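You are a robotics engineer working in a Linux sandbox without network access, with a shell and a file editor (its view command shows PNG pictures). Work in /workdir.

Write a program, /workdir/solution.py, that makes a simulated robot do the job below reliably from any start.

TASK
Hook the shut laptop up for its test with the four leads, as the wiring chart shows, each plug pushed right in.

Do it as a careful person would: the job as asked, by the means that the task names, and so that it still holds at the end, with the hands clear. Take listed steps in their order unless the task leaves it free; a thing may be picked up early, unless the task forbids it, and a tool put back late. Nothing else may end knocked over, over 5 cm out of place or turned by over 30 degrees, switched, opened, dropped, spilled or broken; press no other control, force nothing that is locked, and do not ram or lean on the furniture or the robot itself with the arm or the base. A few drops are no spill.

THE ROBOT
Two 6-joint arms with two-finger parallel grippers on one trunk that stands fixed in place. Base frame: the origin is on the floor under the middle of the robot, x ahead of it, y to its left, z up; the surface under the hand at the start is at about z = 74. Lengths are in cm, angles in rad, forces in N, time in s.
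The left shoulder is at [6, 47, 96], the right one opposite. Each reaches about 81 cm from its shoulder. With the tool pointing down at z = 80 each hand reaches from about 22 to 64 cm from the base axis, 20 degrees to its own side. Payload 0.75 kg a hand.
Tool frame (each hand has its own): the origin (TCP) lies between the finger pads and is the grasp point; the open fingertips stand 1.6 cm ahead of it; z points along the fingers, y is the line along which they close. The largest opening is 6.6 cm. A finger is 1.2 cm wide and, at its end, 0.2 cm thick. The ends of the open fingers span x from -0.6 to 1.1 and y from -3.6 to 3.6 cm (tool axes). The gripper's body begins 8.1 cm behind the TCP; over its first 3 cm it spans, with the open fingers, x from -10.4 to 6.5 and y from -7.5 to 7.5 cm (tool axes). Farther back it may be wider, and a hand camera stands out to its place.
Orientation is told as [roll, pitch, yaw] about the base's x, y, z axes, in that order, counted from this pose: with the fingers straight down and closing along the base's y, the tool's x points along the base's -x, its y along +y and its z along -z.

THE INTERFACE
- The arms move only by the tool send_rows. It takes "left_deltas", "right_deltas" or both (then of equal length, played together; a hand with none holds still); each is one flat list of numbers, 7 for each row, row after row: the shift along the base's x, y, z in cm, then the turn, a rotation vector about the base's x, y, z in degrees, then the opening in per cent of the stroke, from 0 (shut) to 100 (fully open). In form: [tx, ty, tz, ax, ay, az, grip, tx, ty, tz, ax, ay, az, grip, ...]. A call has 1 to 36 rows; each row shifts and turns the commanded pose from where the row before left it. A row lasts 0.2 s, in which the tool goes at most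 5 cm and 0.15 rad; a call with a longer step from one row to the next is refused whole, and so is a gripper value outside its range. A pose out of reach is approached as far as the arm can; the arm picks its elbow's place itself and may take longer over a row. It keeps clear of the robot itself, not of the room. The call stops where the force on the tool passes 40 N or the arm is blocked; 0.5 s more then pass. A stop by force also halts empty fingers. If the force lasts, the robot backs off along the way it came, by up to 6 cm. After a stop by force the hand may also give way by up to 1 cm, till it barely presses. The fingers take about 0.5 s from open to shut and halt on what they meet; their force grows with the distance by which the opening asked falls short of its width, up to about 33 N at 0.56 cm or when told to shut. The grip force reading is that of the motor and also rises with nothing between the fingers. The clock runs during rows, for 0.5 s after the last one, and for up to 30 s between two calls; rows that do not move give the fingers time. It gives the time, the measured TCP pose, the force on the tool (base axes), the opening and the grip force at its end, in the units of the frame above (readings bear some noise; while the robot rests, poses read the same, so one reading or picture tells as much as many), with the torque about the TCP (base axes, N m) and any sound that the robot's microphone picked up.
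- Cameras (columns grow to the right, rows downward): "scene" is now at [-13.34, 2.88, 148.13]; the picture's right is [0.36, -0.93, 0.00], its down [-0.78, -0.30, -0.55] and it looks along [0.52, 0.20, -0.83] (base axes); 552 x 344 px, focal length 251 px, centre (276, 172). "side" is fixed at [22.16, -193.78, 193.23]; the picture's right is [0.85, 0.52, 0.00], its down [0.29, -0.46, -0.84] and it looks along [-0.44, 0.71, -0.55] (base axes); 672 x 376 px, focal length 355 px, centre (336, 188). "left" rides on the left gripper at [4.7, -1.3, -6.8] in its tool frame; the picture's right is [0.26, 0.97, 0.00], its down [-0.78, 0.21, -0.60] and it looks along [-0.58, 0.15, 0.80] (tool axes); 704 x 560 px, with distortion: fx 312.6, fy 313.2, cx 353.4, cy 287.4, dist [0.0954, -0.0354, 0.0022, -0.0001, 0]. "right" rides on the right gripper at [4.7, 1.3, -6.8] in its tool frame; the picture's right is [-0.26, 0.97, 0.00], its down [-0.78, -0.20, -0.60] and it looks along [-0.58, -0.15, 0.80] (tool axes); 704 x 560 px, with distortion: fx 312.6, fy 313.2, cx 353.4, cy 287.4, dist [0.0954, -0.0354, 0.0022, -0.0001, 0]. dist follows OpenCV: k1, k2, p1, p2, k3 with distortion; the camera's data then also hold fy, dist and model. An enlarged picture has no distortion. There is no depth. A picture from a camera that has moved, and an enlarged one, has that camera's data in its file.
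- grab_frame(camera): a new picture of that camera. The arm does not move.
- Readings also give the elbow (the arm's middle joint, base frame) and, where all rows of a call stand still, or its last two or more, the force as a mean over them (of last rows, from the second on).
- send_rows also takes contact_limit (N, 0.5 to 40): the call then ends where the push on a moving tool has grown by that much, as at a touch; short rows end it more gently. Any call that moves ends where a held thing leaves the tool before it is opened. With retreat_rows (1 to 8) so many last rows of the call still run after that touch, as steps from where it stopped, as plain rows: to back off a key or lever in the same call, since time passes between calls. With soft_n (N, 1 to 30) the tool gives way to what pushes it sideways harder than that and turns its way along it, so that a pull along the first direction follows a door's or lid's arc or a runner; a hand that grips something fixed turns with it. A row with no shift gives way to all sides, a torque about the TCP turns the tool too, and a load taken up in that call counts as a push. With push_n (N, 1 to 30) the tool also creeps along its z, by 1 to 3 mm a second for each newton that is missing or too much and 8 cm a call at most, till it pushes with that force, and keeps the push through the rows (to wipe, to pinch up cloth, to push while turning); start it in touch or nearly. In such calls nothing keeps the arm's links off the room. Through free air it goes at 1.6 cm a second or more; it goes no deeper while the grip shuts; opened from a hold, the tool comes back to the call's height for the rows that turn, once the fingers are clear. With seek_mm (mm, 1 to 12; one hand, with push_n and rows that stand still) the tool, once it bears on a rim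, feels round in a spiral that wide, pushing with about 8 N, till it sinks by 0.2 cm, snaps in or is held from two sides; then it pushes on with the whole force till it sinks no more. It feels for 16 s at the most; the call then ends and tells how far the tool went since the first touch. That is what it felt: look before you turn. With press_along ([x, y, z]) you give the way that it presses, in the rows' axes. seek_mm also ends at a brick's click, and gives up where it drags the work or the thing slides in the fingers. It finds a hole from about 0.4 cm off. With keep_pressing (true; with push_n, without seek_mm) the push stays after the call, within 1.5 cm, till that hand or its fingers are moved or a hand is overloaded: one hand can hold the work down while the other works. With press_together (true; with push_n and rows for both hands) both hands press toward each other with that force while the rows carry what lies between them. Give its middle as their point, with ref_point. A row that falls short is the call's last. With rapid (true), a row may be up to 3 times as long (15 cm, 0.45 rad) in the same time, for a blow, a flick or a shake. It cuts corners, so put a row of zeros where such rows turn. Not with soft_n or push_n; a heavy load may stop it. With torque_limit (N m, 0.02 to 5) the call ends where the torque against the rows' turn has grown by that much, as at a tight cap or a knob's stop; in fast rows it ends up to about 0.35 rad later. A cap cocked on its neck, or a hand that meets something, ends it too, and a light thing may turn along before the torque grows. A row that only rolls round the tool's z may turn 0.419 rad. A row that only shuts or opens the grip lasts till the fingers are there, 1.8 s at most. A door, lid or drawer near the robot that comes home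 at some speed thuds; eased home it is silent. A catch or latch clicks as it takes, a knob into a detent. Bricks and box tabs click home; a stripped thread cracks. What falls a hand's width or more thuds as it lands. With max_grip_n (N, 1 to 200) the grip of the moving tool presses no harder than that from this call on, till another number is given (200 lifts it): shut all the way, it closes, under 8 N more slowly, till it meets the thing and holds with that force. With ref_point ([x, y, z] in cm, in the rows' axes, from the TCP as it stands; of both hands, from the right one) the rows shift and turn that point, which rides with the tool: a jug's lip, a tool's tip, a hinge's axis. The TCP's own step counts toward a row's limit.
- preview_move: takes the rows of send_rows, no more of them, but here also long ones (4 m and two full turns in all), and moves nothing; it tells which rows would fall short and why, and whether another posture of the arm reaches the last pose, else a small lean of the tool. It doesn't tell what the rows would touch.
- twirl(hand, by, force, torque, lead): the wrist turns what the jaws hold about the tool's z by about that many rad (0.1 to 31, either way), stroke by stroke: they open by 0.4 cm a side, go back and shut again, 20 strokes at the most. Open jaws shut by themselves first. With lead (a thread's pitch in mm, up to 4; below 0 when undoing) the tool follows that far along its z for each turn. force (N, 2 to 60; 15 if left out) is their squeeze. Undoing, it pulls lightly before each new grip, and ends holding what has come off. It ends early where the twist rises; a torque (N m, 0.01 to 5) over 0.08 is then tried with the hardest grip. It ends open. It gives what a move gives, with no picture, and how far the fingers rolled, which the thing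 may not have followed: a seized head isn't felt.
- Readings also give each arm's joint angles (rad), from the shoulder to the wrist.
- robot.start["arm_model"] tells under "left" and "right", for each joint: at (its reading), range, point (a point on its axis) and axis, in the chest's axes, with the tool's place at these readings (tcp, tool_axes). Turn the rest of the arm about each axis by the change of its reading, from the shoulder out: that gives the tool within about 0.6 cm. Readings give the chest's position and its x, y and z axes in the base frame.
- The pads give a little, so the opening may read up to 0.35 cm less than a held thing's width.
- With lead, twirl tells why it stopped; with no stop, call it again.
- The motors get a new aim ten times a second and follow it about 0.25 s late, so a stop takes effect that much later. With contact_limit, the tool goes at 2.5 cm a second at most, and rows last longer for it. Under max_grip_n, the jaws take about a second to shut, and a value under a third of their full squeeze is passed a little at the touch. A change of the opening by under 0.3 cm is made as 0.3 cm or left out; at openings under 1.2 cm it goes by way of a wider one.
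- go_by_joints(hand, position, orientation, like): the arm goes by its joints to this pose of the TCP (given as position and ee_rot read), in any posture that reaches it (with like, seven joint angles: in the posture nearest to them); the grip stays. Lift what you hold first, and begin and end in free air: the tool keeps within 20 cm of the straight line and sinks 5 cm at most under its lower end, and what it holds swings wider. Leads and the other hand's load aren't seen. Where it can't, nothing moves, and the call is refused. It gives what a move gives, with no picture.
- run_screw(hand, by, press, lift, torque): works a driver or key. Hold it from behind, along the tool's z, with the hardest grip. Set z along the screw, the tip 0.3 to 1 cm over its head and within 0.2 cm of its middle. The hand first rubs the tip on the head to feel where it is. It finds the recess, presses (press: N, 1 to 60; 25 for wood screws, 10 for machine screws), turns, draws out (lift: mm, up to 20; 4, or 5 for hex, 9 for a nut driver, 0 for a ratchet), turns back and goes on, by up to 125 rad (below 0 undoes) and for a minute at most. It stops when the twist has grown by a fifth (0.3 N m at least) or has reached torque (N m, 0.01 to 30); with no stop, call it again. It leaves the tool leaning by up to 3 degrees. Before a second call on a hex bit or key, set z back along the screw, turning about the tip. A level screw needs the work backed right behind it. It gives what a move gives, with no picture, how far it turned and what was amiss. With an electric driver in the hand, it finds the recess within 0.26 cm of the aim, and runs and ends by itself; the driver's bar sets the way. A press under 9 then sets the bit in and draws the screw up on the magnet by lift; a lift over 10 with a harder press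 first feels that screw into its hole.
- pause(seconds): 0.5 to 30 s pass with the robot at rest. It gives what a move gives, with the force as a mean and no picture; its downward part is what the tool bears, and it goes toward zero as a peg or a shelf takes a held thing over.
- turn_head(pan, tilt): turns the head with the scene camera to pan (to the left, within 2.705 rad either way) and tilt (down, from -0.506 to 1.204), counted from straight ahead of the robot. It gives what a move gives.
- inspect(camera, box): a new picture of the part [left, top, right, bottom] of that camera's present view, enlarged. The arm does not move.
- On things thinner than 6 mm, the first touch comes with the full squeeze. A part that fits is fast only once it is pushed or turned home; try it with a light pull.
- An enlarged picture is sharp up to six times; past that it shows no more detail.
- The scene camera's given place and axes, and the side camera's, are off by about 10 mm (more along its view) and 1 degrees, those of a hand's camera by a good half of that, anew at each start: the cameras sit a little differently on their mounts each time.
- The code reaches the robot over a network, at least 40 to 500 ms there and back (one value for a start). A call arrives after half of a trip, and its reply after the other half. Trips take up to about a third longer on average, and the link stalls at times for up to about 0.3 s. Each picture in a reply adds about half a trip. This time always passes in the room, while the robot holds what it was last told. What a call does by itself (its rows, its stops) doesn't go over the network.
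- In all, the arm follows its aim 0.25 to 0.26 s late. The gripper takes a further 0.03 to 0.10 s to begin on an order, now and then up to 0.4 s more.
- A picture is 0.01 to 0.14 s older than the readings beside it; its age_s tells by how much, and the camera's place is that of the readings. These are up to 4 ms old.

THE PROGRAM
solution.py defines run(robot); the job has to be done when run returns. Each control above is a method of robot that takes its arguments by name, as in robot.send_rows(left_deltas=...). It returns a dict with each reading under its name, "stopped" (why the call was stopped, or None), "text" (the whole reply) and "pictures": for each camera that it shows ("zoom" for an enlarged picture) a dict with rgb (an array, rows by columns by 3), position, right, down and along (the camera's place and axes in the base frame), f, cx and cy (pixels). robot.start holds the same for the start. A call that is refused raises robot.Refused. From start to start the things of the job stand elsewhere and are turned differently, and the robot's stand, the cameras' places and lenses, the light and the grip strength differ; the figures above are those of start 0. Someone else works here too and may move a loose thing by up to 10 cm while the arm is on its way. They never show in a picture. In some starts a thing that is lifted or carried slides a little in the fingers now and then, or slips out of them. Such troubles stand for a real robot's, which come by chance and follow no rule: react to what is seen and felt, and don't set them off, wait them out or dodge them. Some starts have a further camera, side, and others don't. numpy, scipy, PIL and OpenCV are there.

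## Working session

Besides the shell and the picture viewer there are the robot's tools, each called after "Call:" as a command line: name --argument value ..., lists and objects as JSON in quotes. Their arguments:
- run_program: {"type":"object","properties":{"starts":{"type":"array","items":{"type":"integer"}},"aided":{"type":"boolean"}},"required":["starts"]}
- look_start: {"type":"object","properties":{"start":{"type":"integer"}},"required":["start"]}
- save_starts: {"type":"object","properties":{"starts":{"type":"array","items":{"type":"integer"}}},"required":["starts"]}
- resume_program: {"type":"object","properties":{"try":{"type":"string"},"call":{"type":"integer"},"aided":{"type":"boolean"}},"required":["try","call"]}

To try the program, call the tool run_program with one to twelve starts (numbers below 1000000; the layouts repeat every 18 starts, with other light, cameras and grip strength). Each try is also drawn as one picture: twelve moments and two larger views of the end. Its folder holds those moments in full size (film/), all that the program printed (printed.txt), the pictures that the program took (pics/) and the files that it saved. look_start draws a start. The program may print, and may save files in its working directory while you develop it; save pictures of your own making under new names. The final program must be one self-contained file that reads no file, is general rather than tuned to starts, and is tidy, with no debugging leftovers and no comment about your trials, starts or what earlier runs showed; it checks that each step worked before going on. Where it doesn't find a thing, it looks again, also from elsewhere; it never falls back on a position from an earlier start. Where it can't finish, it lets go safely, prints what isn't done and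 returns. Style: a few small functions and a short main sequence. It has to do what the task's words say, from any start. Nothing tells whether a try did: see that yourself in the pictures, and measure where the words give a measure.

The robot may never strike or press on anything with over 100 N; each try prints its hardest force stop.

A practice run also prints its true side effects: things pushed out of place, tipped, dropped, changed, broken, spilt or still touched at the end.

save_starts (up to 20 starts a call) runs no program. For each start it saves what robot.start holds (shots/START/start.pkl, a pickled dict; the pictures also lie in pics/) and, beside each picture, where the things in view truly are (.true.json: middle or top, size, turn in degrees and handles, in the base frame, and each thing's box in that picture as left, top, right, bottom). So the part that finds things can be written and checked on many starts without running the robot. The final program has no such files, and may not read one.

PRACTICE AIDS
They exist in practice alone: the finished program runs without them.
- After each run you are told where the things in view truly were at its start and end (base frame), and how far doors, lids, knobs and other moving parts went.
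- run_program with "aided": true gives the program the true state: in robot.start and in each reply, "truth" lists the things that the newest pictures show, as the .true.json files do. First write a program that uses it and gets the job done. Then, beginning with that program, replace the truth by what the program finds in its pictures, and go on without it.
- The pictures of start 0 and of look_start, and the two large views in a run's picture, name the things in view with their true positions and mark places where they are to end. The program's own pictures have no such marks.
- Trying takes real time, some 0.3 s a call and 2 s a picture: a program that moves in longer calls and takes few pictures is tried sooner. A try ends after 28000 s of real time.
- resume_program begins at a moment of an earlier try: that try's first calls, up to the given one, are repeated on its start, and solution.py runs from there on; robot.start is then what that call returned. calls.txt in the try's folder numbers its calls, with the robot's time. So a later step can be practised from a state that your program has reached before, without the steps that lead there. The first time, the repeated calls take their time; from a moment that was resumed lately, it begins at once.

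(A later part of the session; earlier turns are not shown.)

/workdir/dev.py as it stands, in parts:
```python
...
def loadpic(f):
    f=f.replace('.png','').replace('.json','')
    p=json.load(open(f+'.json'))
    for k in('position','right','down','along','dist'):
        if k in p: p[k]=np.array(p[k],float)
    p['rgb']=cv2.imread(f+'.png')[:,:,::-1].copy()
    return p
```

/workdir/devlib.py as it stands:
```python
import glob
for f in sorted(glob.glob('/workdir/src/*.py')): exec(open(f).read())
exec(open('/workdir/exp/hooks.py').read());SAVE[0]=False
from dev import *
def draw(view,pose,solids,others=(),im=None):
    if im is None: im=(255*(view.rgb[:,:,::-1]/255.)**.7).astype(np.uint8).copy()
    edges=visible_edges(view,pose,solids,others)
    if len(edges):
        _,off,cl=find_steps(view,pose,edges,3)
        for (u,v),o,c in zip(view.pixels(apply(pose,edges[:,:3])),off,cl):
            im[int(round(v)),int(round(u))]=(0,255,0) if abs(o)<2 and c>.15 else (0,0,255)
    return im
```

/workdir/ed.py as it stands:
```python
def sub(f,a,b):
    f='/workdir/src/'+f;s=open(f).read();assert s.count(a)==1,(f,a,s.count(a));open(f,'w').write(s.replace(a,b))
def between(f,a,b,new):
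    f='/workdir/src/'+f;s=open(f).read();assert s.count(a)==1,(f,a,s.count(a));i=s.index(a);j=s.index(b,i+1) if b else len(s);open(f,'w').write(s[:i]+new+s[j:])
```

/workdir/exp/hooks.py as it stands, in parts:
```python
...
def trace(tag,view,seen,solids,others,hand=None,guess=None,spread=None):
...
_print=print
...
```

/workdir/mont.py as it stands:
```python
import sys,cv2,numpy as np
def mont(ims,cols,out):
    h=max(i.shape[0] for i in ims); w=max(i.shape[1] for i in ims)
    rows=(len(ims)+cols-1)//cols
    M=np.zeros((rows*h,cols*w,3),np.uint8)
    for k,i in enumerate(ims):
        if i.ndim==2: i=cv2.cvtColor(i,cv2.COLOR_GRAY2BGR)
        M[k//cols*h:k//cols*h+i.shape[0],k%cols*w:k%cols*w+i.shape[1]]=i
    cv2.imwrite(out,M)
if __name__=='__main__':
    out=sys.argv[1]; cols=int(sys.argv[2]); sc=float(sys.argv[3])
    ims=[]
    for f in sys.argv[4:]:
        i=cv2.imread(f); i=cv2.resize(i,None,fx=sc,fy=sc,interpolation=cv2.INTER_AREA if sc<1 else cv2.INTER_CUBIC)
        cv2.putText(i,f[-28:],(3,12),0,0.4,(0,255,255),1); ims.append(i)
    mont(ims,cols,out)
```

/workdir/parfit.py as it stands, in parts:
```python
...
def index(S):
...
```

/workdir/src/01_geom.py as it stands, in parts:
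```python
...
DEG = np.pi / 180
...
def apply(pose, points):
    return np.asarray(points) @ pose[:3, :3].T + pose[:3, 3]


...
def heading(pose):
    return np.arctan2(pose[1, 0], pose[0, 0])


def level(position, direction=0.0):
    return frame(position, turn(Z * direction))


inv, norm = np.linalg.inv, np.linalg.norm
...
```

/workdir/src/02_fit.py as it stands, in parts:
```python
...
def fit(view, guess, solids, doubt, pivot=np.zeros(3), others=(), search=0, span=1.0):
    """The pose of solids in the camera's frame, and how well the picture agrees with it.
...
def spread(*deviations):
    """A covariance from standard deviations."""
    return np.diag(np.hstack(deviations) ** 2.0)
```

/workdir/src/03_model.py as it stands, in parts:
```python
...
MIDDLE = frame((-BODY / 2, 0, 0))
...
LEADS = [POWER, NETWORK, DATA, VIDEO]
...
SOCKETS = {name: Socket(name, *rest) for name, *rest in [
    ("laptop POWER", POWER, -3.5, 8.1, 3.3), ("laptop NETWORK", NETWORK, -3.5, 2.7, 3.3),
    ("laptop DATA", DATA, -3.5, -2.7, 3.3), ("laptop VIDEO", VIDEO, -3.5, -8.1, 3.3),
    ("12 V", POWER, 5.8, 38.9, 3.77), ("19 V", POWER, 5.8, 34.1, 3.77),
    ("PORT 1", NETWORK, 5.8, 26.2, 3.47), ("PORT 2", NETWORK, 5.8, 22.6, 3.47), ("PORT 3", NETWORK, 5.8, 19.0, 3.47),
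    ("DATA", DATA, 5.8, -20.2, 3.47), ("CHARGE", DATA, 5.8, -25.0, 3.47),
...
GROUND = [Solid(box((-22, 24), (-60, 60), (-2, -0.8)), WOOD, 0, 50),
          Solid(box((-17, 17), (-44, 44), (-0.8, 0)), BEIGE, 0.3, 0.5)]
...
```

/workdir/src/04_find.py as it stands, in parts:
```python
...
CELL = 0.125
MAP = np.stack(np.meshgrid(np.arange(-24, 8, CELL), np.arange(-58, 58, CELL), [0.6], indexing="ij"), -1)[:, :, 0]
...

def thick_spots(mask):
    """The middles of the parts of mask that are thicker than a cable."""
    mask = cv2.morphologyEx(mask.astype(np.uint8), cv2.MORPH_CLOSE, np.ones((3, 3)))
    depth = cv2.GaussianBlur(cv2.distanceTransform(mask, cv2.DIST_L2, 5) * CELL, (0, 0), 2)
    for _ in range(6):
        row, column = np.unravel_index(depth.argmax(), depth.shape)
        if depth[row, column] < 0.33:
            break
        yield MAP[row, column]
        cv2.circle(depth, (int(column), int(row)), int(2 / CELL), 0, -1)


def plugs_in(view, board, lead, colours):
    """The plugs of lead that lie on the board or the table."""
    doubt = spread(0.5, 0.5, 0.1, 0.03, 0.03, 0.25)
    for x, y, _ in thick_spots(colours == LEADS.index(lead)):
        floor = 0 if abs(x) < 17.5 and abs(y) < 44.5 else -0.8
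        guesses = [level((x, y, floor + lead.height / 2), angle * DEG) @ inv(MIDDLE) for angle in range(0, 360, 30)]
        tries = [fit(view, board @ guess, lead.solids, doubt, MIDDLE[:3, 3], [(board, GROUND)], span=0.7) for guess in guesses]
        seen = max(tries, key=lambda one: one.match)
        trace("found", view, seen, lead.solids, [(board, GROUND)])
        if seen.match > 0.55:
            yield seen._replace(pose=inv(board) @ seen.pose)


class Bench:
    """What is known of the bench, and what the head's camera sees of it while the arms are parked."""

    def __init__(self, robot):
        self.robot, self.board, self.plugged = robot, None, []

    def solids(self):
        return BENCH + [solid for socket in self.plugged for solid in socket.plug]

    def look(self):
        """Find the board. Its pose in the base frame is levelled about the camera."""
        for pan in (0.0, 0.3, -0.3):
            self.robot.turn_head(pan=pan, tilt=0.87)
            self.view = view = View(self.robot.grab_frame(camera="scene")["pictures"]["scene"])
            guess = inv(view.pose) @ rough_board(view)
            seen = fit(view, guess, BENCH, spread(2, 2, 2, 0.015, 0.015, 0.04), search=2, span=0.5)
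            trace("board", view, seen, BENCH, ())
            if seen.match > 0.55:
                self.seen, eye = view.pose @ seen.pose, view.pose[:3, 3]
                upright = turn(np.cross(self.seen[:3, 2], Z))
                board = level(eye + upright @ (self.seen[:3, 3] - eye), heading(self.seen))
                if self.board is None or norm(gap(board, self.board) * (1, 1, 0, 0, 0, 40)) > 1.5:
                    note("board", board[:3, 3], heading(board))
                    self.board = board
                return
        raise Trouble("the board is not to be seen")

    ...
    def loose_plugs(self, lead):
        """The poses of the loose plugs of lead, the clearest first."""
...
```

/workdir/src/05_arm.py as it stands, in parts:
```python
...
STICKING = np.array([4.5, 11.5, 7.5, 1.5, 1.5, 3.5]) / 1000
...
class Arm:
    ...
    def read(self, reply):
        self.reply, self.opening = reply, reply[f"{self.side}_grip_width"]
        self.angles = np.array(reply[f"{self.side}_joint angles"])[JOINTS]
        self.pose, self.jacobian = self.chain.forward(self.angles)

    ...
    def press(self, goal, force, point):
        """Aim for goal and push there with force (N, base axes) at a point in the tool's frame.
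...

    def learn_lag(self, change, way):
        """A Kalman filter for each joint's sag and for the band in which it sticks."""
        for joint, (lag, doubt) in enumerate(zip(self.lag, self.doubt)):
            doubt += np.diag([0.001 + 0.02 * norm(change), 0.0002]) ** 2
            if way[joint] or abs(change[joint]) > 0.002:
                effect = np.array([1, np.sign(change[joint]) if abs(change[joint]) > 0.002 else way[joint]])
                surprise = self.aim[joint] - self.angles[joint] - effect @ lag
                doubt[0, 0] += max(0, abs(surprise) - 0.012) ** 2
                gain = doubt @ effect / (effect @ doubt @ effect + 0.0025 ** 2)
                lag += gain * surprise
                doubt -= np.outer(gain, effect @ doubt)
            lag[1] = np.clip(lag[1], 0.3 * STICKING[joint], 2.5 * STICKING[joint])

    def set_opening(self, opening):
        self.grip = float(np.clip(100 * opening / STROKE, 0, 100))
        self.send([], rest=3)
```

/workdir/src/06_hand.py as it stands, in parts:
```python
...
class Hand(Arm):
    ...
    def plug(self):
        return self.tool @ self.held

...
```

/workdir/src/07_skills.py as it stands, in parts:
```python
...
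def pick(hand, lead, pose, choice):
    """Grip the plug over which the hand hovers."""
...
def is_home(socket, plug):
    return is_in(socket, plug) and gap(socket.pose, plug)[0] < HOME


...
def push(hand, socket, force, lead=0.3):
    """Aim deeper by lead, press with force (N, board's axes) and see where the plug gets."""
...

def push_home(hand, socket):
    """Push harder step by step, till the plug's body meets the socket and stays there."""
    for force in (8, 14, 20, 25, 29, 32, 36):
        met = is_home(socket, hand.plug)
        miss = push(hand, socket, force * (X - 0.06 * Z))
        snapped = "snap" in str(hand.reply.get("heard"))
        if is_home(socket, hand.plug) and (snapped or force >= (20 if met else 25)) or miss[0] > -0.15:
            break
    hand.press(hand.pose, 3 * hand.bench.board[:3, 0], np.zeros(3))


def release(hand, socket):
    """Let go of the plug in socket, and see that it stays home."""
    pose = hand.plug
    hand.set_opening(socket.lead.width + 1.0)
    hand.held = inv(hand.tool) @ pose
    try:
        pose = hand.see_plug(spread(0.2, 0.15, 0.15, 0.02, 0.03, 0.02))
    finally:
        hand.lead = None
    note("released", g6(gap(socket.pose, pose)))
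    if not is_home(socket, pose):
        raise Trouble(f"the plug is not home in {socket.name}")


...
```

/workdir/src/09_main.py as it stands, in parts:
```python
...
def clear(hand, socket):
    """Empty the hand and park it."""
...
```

View /workdir/v/c1.png

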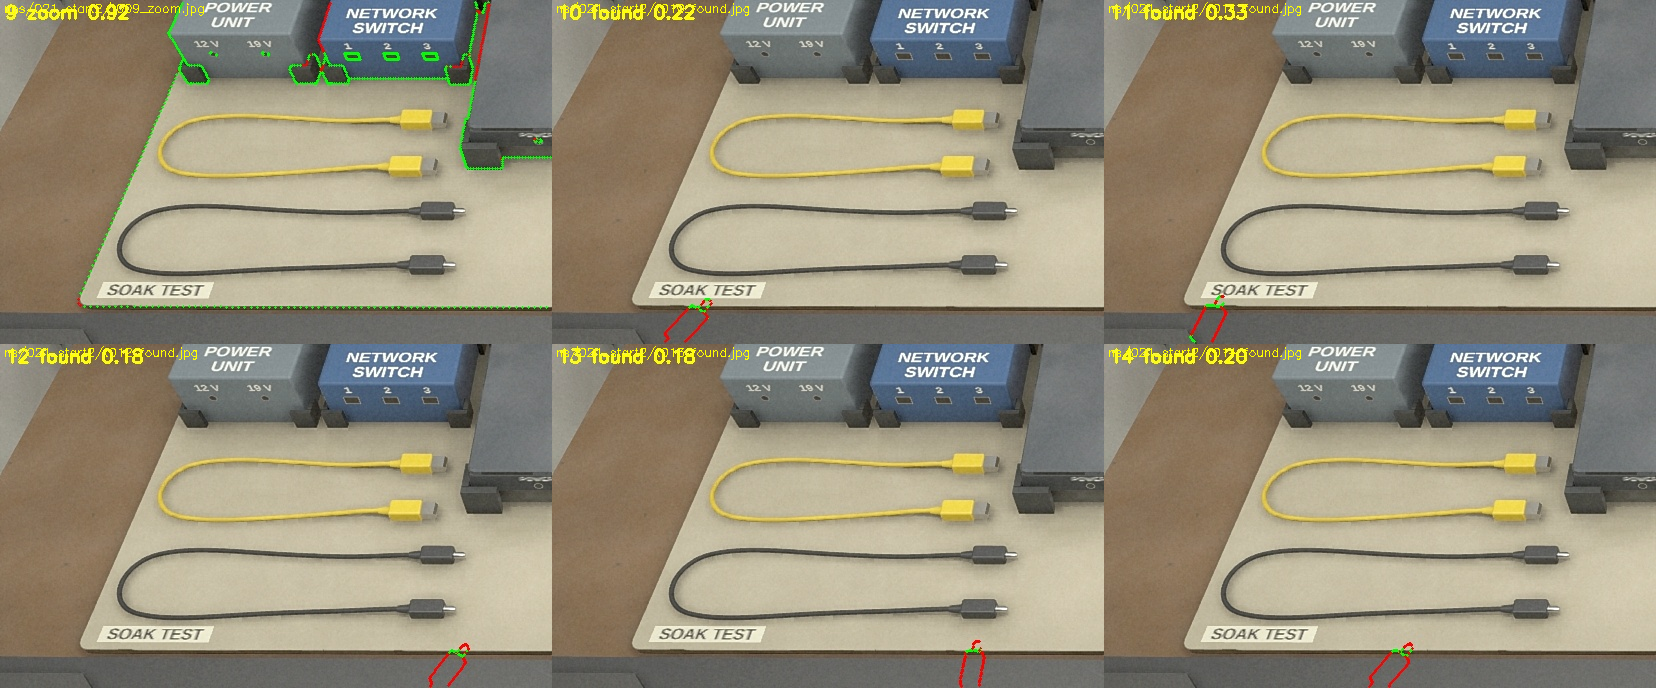

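View /workdir/v/c2.png

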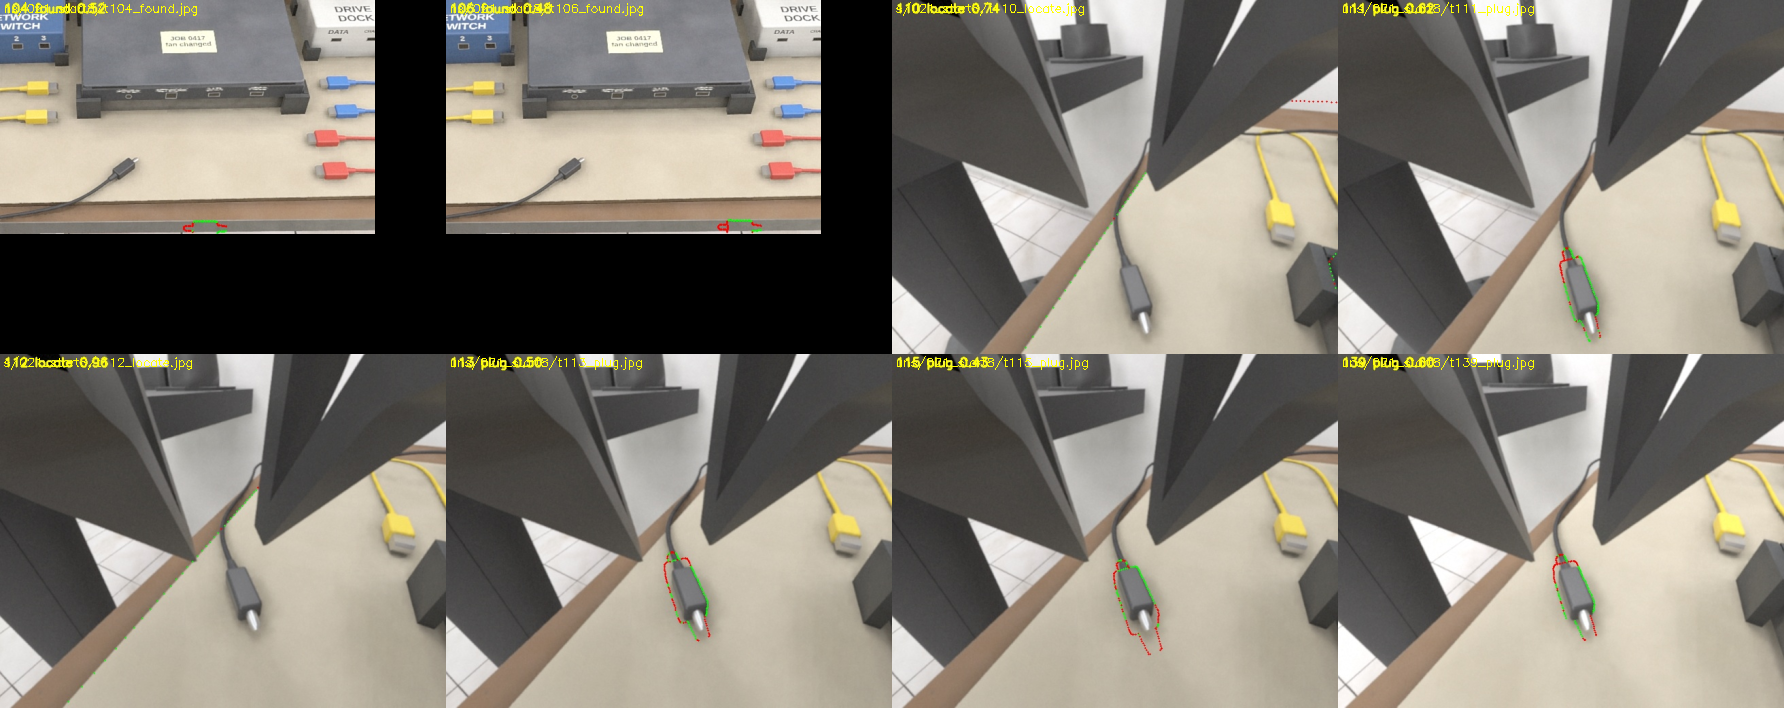

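```bash
cd /workdir && f(){ grep "^\[$2\]" runs/021_start$1/steps.txt | sed 's/\. / /g; s/\.\]/]/g; s/  */ /g' | tail -$3; }; sed -n '/^\[311\] ==/,/^\[367\] ==/p' runs/021_start14/log.txt | grep "line\|push" | cut -c1-130|head -8; f 14 "3[34]." 12; echo;  sed -n '/^\[261\] ==/,/^\[318\] ==/p' runs/021_start8/log.txt | grep -v "socket\|loose" | cut -c1-130;  f 8 "29." 5; python3 mont.py v/c2.png 4 0.68 runs/021_start8/t{302,303,308,309,312,313,314,317}_*.jpg
```

```text
[339] line [ 1.79 -0.21 -0.16|-0.1  0.1 -0.2]
[341] line [ 0.87  0.01 -0.03| 0.1 -0.1  0.1]
[343] line [ 0.61  0.17  0.40| 0.1 -0.5  0.2]
[345] line [ 0.41 -0.02  0.02| 0.0  0.2 -0.0]
[347] push [0. 0. 0.] 0.89 [-0.01 -0.00  0.83| 0.4 -0.5 -0.2] [-4.1, -2.17, 0.77] {}
[349] push [ 2.   -0.01  2.  ] 0.85 [-0.05  0.13  0.64| 0.3 -0.6  0.1] [0.05, 0.73, -2.56] {}
[351] push [2.   0.4  3.96] 0.83 [-0.07  0.10  0.53| 0.1 -0.5 -0.0] [-2.37, -0.08, -2.82] {}
[353] push [2.   0.77 5.92] 0.84 [-0.06  0.03  0.45| 0.1 -0.3 -0.2] [-5.66, -1.28, -3.77] {}
[341] right miss [ 0.08 -0.15 0.06|-0.0 -0.1 0.0] want [ -4 14 -24 4 5 -11] err [ 3 2 -2 1 3 2] sag [ 5 3 -39 -11 20 13] band [ 5 15 6 1 1 2]
[341] right miss [ 0.01 -0.15 0.11| 0.1 -0.1 -0.2] want [-3 -2 2 -2 -3 -1] err [ 3 5 -6 0 5 -1] sag [ 4 2 -38 -12 18 12] band [ 6 15 6 1 1 2]
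[341] right miss [-0.31 -0.10 -1.73|-0.8 1.5 -0.1] want [-3 -5 6 -0 -5 1] err [ -1 -35 8 0 -2 -3] sag [ 3 -33 -23 -12 15 13] band [ 6 15 6 1 1 2]
[341] right miss [-0.00 0.10 -0.01|-0.3 0.2 0.4] want [ 2 34 -7 -2 3 6] err [-2 -3 7 -1 -8 8] sag [ 3 2 -27 -12 16 17] band [ 6 15 5 1 1 2]
[341] right miss [ 0.18 0.20 0.34| 0.2 -0.3 0.3] want [ 1 4 -8 3 8 -11] err [-1 2 8 -2 -3 6] sag [ 4 4 -31 -11 21 13] band [ 6 15 6 1 1 1]
[343] right miss [ 0.21 0.13 0.17| 0.3 -0.5 0.1] want [ 2 -2 -7 -2 2 -3] err [ 0 0 4 1 5 -0] sag [ 5 3 -34 -10 22 11] band [ 6 15 6 1 1 1]
[343] right miss [ 0.08 0.03 0.09| 0.0 -0.1 -0.0] want [-0 -0 -4 -1 -5 1] err [ 0 0 2 1 -0 -1] sag [ 5 3 -35 -10 21 11] band [ 6 15 6 2 1 1]
[343] right miss [ 0.10 0.06 0.10| 0.1 -0.2 0.0] want [ 0 -0 -2 -1 0 1] err [-0 0 2 1 2 -1] sag [ 5 3 -36 -11 21 11] band [ 6 15 6 2 1 1]
[343] right miss [ 0.07 0.04 -0.01| 0.0 -0.1 0.1] want [ 0 -0 -2 -1 -2 1] err [-0 -2 2 1 2 -0] sag [ 5 3 -37 -11 20 11] band [ 6 15 6 2 0 2]
[345] right miss [ 0.29 0.05 0.87| 0.5 -0.6 -0.2] want [ -6 20 -40 9 19 -17] err [ 2 13 5 -4 -6 2] sag [ 5 16 -37 -11 19 11] band [ 6 15 6 2 1 2]
[347] right miss [ 0.11 0.20 0.66| 0.4 -0.7 0.1] want [ -1 -16 1 2 3 1] err [-2 13 -3 -1 4 -1] sag [ 5 16 -37 -11 19 11] band [ 6 15 6 2 1 2]
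[349] right miss [ 0.12 0.03 0.50| 0.3 -0.4 -0.1] want [ 1 -12 -1 -0 -1 1] err [ 1 10 -1 0 1 -1] sag [ 5 16 -37 -11 19 11] band [ 6 15 6 2 1 2]

[261] == PORT 2
[271] way left 0.13 23.99999999999997
[281] pick [-0.06  0.00 -0.08| 0.3  0.0  0.1]
[283] held 1.39 [-0.04  0.03 -0.05|-0.0 -0.2  0.1]
[287] line [ 1.96  0.21  0.08|-0.4 -0.1 -0.0]
[289] line [ 0.90 -0.08 -0.09|-0.2 -0.0 -0.2]
[291] line [ 0.32  0.19 -0.21| 0.1 -0.0 -0.4]
[293] line [ 0.48  0.15 -0.01|-0.0 -0.2  0.1]
[295] line [ 0.51  0.08  0.02|-0.2 -0.3  0.0]
[297] push [0. 0. 0.] 1.31 [ 0.01  0.09 -0.47|-0.1 -0.3 -0.0] [-6.09, 3.33, 1.31] {}
[299] push [ 2.    0.37 -1.97] 1.14 [-0.16 -0.08  0.09| 0.1 -1.7  0.3] [0.42, -1.85, 0.4] {}
[301] push [ 2.   -1.   -0.51] 1.06 [-0.24 -0.06 -0.04|-0.0  0.8 -0.1] [2.86, -1.91, -4.89] {}
[303] push [ 2.   -2.65 -1.65] 1.14 [-0.16  0.09 -0.04| 0.1  0.4 -0.1] [-5.41, 4.6, -0.66] {}
[305] push [ 2.   -0.82 -2.47] 1.12 [-0.18  0.03 -0.03| 0.2  0.3 -0.2] [-3.68, 2.21, 0.91] {}
[307] push [ 8.    0.   -0.48] 0.84 [-0.46 -0.04 -0.14|-0.1 -0.3  0.0] [-6.01, -0.27, -2.37] {}
[309] push [14.    0.   -0.84] 0.48 [-0.82 -0.05 -0.31| 0.2 -0.2 -0.0] [-13.73, 2.1, -1.98] {}
[311] push [20.   0.  -1.2] 0.26 [-1.04 -0.05 -0.32|-0.1 -0.2 -0.0] [-20.01, 3.45, -0.48] {}
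[313] push [25.   0.  -1.5] -0.01 [-1.31 -0.03 -0.37| 0.0  0.1 -0.2] [-23.05, 1.11, 0.08] {'heard': 'snap'}
[317]    plug match 0.34
[318] released [ 0.10 -0.03 -0.05| 0.1 -0.3 -0.4]
[318] == laptop NETWORK
[291] left miss [ 0.05 0.08 -0.05| 0.1 -0.0 0.2] want [-1 1 -1 -1 3 1] err [ 1 -1 1 3 -1 -3] sag [ -1 6 -34 -4 19 1] band [ 6 16 5 0 0 1]
[293] left miss [ 0.07 0.04 0.03|-0.2 -0.3 0.0] want [-1 -1 4 -3 -4 4] err [ 1 3 -6 3 8 -4] sag [ -1 6 -34 -6 20 3] band [ 6 16 5 0 1 1]
[295] left miss [ 0.16 0.03 -0.52|-0.0 -0.1 -0.0] want [ -9 17 -33 5 6 -13] err [ 2 -12 5 2 9 -1] sag [ -1 -10 -24 -7 17 4] band [ 6 16 5 1 0 1]
[297] left miss [ 0.02 -0.06 -0.01| 0.1 0.2 0.2] want [ -0 7 5 -6 -15 6] err [ -1 -5 12 -3 -11 1] sag [ -1 -10 -24 -7 17 4] band [ 6 16 5 1 0 1]
[299] left miss [ 0.11 -0.04 0.01| 0.0 -0.3 -0.1] want [ 7 -3 15 -43 -25 42] err [-0 -2 3 6 3 -3] sag [ -1 -10 -24 -7 17 4] band [ 6 16 5 1 0 1]
```

View /workdir/v/c2.png

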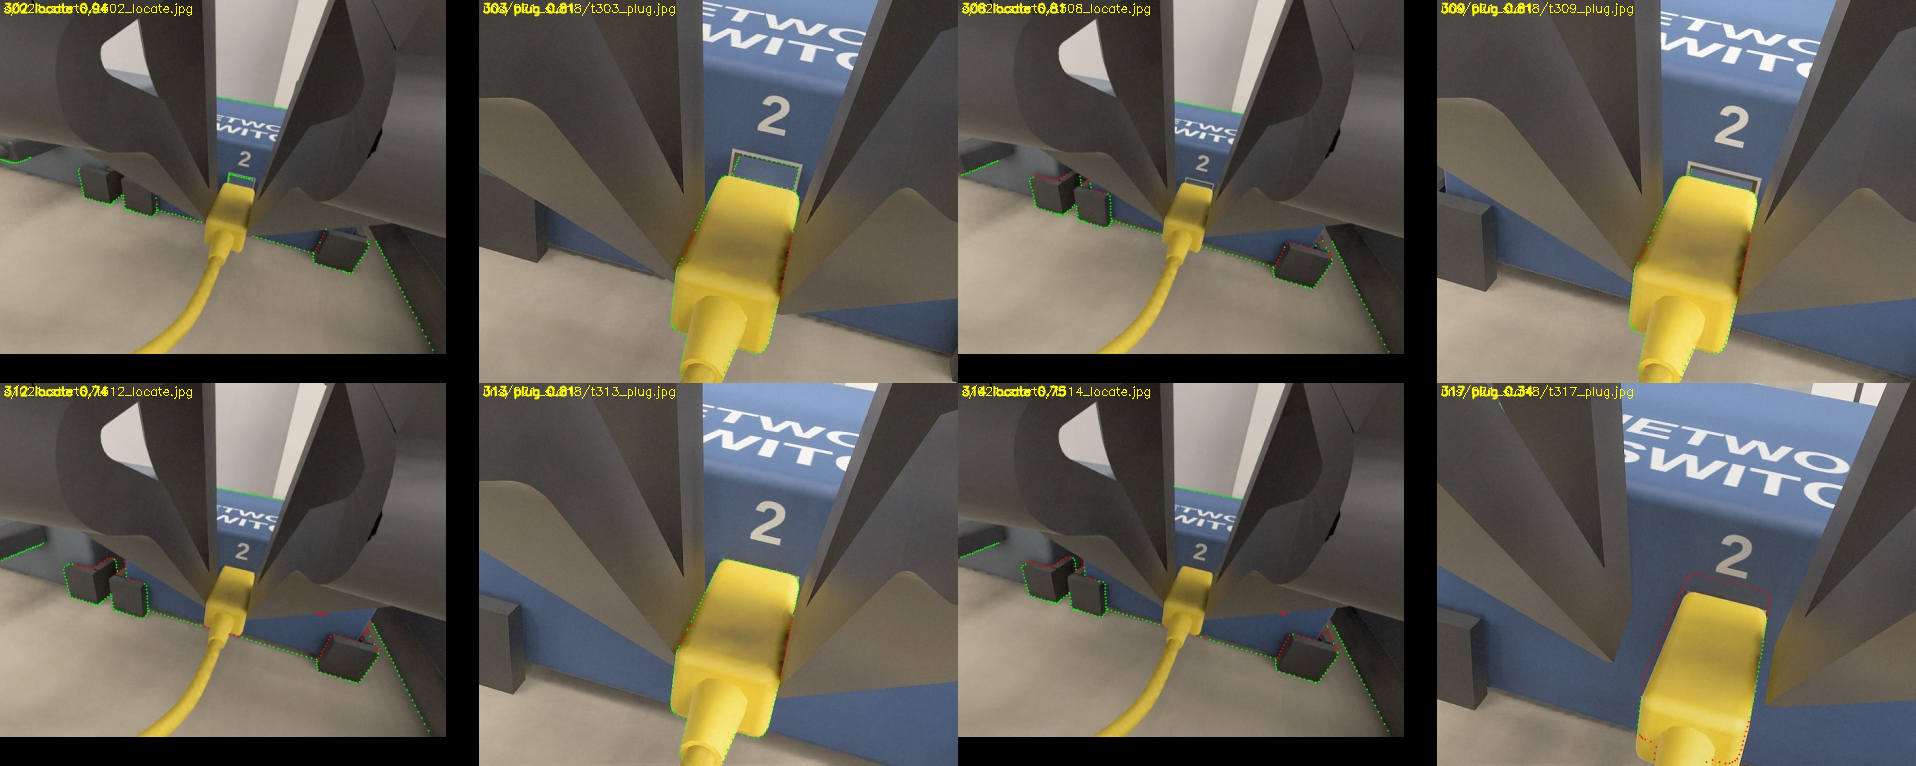

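```bash
cd /workdir && python3 - <<'E'
from ed import *
between('05_arm.py','    def learn_lag','    def set_opening','''    def learn_lag(self, change, way):
        """A Kalman filter for each joint's sag and for the band in which it sticks."""
        for joint, (lag, doubt) in enumerate(zip(self.lag, self.doubt)):
            doubt += np.diag([0.001 + 0.02 * norm(change), 0.0002]) ** 2
            side = np.sign(change[joint]) if abs(change[joint]) > max(0.002, 0.5 * lag[1]) else way[joint]
            if side:
                effect = np.array([1, side])
                surprise = self.aim[joint] - self.angles[joint] - effect @ lag
                doubt[0, 0] += max(0, abs(surprise) - 0.012) ** 2
                gain = doubt @ effect / (effect @ doubt @ effect + 0.0025 ** 2)
                lag += gain * surprise
                doubt -= np.outer(gain, effect @ doubt)
            lag[1] = np.clip(lag[1], 0.3 * STICKING[joint], 2.5 * STICKING[joint])

''')
between('04_find.py','def thick_spots','class Bench','''def thick_spots(mask):
    """The middles of the parts of mask that are thicker than a cable, and no thicker than a plug."""
    mask = cv2.morphologyEx(mask.astype(np.uint8), cv2.MORPH_CLOSE, np.ones((3, 3)))
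    depth = cv2.GaussianBlur(cv2.distanceTransform(mask, cv2.DIST_L2, 5) * CELL, (0, 0), 2)
    peaks = np.argwhere((depth == cv2.dilate(depth, np.ones((5, 5)))) & (depth > 0.33) & (depth < 1.6))
    for row, column in sorted(peaks, key=lambda cell: -depth[tuple(cell)]):
        if depth[row, column]:
            yield MAP[row, column]
            cv2.circle(depth, (int(column), int(row)), int(1.2 / CELL), 0, -1)


def likeness(mask, lead, pose):
    """How much the mask looks like a plug at pose: coloured on its body and cable, not before or beside it."""
    def cover(xs, ys, pick):
        points = apply(pose, [(x, y, 0) for x in np.linspace(*xs, 6) for y in ys])
        cells = np.clip(((points - MAP[0, 0])[:, :2] / CELL).round().astype(int), 0, np.array(mask.shape) - 1)
        return pick(mask[tuple(cells.T)].reshape(6, -1), axis=1).mean()

    side = lead.width / 2 + 0.8
    return (cover((-2.5, -0.3), (-0.3, 0, 0.3), np.mean) + cover((-5, -3.2), np.arange(-0.4, 0.5, 0.1), np.max)
            - cover((0.7, 2.5), (-0.3, 0, 0.3), np.max) - cover((-2.5, 0), (-side, side), np.mean)) / 2


def plugs_in(view, board, lead, colours):
    """The plugs of lead that lie on the board or the table."""
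    mask, doubt = colours == LEADS.index(lead), spread(0.5, 0.5, 0.1, 0.03, 0.03, 0.25)
    for x, y, _ in thick_spots(mask):
        floor = 0 if abs(x) < 17.5 and abs(y) < 44.5 else -0.8
        guesses = [level((x, y, floor + lead.height / 2), angle * DEG) @ inv(MIDDLE) for angle in range(0, 360, 12)]
        guesses.sort(key=lambda guess: -likeness(mask, lead, guess))
        tries = [fit(view, board @ guess, lead.solids, doubt, MIDDLE[:3, 3], [(board, GROUND)], span=0.7)
                 for guess in guesses[:5] if likeness(mask, lead, guess) > 0.3]
        if tries:
            seen = max(tries, key=lambda one: one.match + likeness(mask, lead, inv(board) @ one.pose))
            trace("found", view, seen, lead.solids, [(board, GROUND)])
            note("found", "%.2f %.2f" % (seen.match, likeness(mask, lead, inv(board) @ seen.pose)), (inv(board) @ seen.pose)[:2, 3])
            if seen.match > 0.55 and likeness(mask, lead, inv(board) @ seen.pose) > 0.4:
                yield seen._replace(pose=inv(board) @ seen.pose)


''')
between('07_skills.py','def push_home','def release','''def push_home(hand, socket):
    """Push harder step by step, till the plug's body meets the socket and stays there.

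    A share of the push goes down, the more where it starts to lift the device."""
    down = 1.0
    for force in (8, 14, 20, 25, 29, 32, 36):
        met = is_home(socket, hand.plug)
        miss = push(hand, socket, force * X - down * Z)
        down += 3 * (miss[2] < -0.12)
        snapped = "snap" in str(hand.reply.get("heard"))
        if is_home(socket, hand.plug) and (snapped or force >= (20 if met else 25)) or miss[0] > -0.15:
            break
    hand.press(hand.pose, 3 * hand.bench.board[:3, 0], np.zeros(3))


''')
E
cat > t17.py <<'E'
from devlib import *
import sys,os,re,ast
class Fake:
    def __init__(s,d,k): s.d,s.k=d,k
    def turn_head(s,**k): pass
    def nx(s,kind):
        p=loadpic('%s/pics/%03d_%s'%(s.d,s.k,kind));s.k+=1;return {'pictures':{kind:p}}
    def grab_frame(s,**k): return s.nx('scene')
    def inspect(s,**k): return s.nx('zoom')
OUT=[]
def note(*a):
    if a[0]=='found': OUT.append(a[1]+'(%d,%d)'%tuple(a[2]))
for d in sys.argv[1:]:
    P={int(f.split('_')[0]):f.split('_')[1][:-4] for f in os.listdir(d+'/pics') if f.endswith('.png')}
    ks=[k for k in sorted(P) if k and P[k]=='scene' and [P.get(k+i) for i in range(1,6)].count('zoom')>=4 and P.get(k+4)=='zoom' and P.get(k+5)!='zoom']
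    L=open(d+'/log.txt').read().splitlines();cases=[];done=[]
    for l in L:
        t=l.partition(' ')[2]
        if t.startswith('== '): cur=t[3:]
        if t.startswith('released') and cur not in done: done.append(cur)
        if t.startswith('loose'): cases.append((cur,ast.literal_eval(t[6:]),[n for n in done if n!=cur]))
    last=None
    for k,(n,old,done) in zip(ks,cases):
        if (n,len(old),len(done))==last and not old: continue
        last=(n,len(old),len(done))
        b=Bench(Fake(d,k));b.plugged=[SOCKETS[x] for x in done];b.look();b.robot.k+=1;OUT.clear();t0=time.time()
        new=[(p[:3,3].round(1).tolist(),round(heading(p)/DEG)) for p in b.loose_plugs(SOCKETS[n].lead)]
        same=len(new)==len(old) and all(any(norm(np.subtract(a[0],c[0]))<.5 and abs(a[1]-c[1])<10 for c in old) for a in new)
        low=[o for o in OUT if float(o[:4])<.75 or float(o[5:9])<.7]
        if not same or low: _print(d[5:],k,n,'%.1fs'%(time.time()-t0),'' if same else ('OLD',old,'NEW',new),low,flush=True)
E
export OMP_NUM_THREADS=1; (python3 t17.py runs/021_start{2,8,10,14,12} > o1.txt 2>&1 &  python3 t17.py runs/021_start1 runs/020_start{0,3,10,11} > o2.txt 2>&1; wait); cat o1.txt o2.txt | cut -c1-260
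```

```text
Traceback (most recent call last):
  File "/workdir/t17.py", line 30, in <module>
    if not same or low: _print(d[5:],k,n,'%.1fs'%(time.time()-t0),'' if same else ('OLD',old,'NEW',new),low,flush=True)
                        ^^^^^^
NameError: name '_print' is not defined. Did you mean: 'print'?
```

```bash
cd /workdir && ls && wc -l src/*.py && cat t17.py && cat build.py && cat exp/hooks.py
```

```text
build.py
dev.py
devlib.py
ed.py
exp
fingfit.py
fingfit2.py
fitset.py
kin.py
lib0.py
modeldev.py
mont.py
o1.txt
o2.txt
parfit.py
pics
replay.py
runs
shots
solution.py
src
start0
summ.py
t1.py
t10.py
t11.py
t12.py
t13.py
t14.py
t15.py
t16.py
t17.py
t2.py
t3.py
t4.py
t5.py
t6.py
t7.py
t8.py
t9.py
v
  131 src/01_geom.py
  160 src/02_fit.py
   97 src/03_model.py
  152 src/04_find.py
  143 src/05_arm.py
  167 src/06_hand.py
  205 src/07_skills.py
  117 src/09_main.py
 1172 total
from devlib import *
import sys,os,re,ast
class Fake:
    def __init__(s,d,k): s.d,s.k=d,k
    def turn_head(s,**k): pass
    def nx(s,kind):
        p=loadpic('%s/pics/%03d_%s'%(s.d,s.k,kind));s.k+=1;return {'pictures':{kind:p}}
    def grab_frame(s,**k): return s.nx('scene')
    def inspect(s,**k): return s.nx('zoom')
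OUT=[]
def note(*a):
    if a[0]=='found': OUT.append(a[1]+'(%d,%d)'%tuple(a[2]))
for d in sys.argv[1:]:
    P={int(f.split('_')[0]):f.split('_')[1][:-4] for f in os.listdir(d+'/pics') if f.endswith('.png')}
    ks=[k for k in sorted(P) if k and P[k]=='scene' and [P.get(k+i) for i in range(1,6)].count('zoom')>=4 and P.get(k+4)=='zoom' and P.get(k+5)!='zoom']
    L=open(d+'/log.txt').read().splitlines();cases=[];done=[]
    for l in L:
        t=l.partition(' ')[2]
        if t.startswith('== '): cur=t[3:]
        if t.startswith('released') and cur not in done: done.append(cur)
        if t.startswith('loose'): cases.append((cur,ast.literal_eval(t[6:]),[n for n in done if n!=cur]))
    last=None
    for k,(n,old,done) in zip(ks,cases):
        if (n,len(old),len(done))==last and not old: continue
        last=(n,len(old),len(done))
        b=Bench(Fake(d,k));b.plugged=[SOCKETS[x] for x in done];b.look();b.robot.k+=1;OUT.clear();t0=time.time()
        new=[(p[:3,3].round(1).tolist(),round(heading(p)/DEG)) for p in b.loose_plugs(SOCKETS[n].lead)]
        same=len(new)==len(old) and all(any(norm(np.subtract(a[0],c[0]))<.5 and abs(a[1]-c[1])<10 for c in old) for a in new)
        low=[o for o in OUT if float(o[:4])<.75 or float(o[5:9])<.7]
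        if not same or low: _print(d[5:],k,n,'%.1fs'%(time.time()-t0),'' if same else ('OLD',old,'NEW',new),low,flush=True)
import glob,sys
s=''.join(open(f).read() for f in sorted(glob.glob('/workdir/src/*.py')))
for f in sys.argv[1:]: s+='\n\n'+open(f).read()
open('/workdir/solution.py','w').write(s)
import pickle,time,os
np.set_printoptions(precision=2,suppress=True,linewidth=200)
NT=[0];SAVE=[True]
def note_step(h,goal,before,target,way):
    if STEPS: _print('[%d]'%NT[0],h.side,'miss',g6(gap(goal,h.pose)),'want',((target-before)*1000).round(),'err',((h.angles-target)*1000).round(),'sag',(h.lag[:,0]*1000).round(),'band',(h.lag[:,1]*1000).round(),file=STEPS,flush=True)
def trace(tag,view,seen,solids,others,hand=None,guess=None,spread=None):
    NT[0]+=1;pose,match=seen[:2]
    if not SAVE[0]: return
    if hand:
        cam=inv(hand.mount);j=gap(inv(pose)@cam,inv(guess)@cam)
        if match<.6 or norm(j[:3])>.3: note('   locate %.2f sd %.2f jump'%(match,spread[:3,:3].trace()**.5),g6(j))
    if tag=='plug' and match<.7: note('   plug match %.2f'%match)
    if 0:
        pickle.dump(dict(jpg=cv2.imencode('.jpg',view.rgb,[1,98])[1],f=view.f,centre=view.centre,pose=pose,guess=guess,spread=spread,match=match,mount=hand.mount,opening=hand.opening,lead=hand.lead and LEADS.index(hand.lead),held=hand.held,told=hand.pose,angles=hand.angles,board=hand.overview.board,side=hand.side,plugged=[s.name for s in getattr(hand.overview,'plugged',[])]),open('f%03d.pkl'%NT[0],'wb'))
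    im=(255*(view.rgb[:,:,::-1]/255.)**.7).astype(np.uint8).copy()
    edges=visible_edges(view,pose,solids,others)
    if len(edges):
        _,off,cl=find_steps(view,pose,edges,3)
        for (u,v),o,c in zip(view.pixels(apply(pose,edges[:,:3])),off,cl):
            cv2.circle(im,(int(round(u)),int(round(v))),1,(0,255,0) if abs(o)<2 and c>.15 else (0,0,255),-1)
    if view.size[1]>400: im=im[::-1,::-1].copy()
    cv2.putText(im,'%d %s %.2f'%(NT[0],tag,match),(5,18),0,.6,(0,255,255),2)
    cv2.imwrite('t%03d_%s.jpg'%(NT[0],tag),im)
def g6(g): return '[%5.2f %5.2f %5.2f|%4.1f %4.1f %4.1f]'%(*g[:3],*(g[3:]/DEG))

TRUTH=[[]]
class Spy:
    def __init__(s,r): s.r=r;s.start=r.start;s.Refused=r.Refused
    def __getattr__(s,n):
        f=getattr(s.r,n)
        def g(**k):
            r=f(**k)
            if r.get('pictures') and r.get('truth'): TRUTH[0]=r['truth']
            return r
        return g
LOG=open('log.txt','w') if SAVE[0] and os.path.basename(os.getcwd())!='workdir' else None
STEPS=LOG and open("steps.txt","w")
_print=print
def note(*a):
    if LOG: _print('[%d]'%NT[0],*a,file=LOG,flush=True)
def print(*a):
    _print(*a);note('!!',*a)
def heard(h): return {k:v for k,v in h.reply.items() if not k.startswith(('left','right','chest','head','t','stopped','pict'))}
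```

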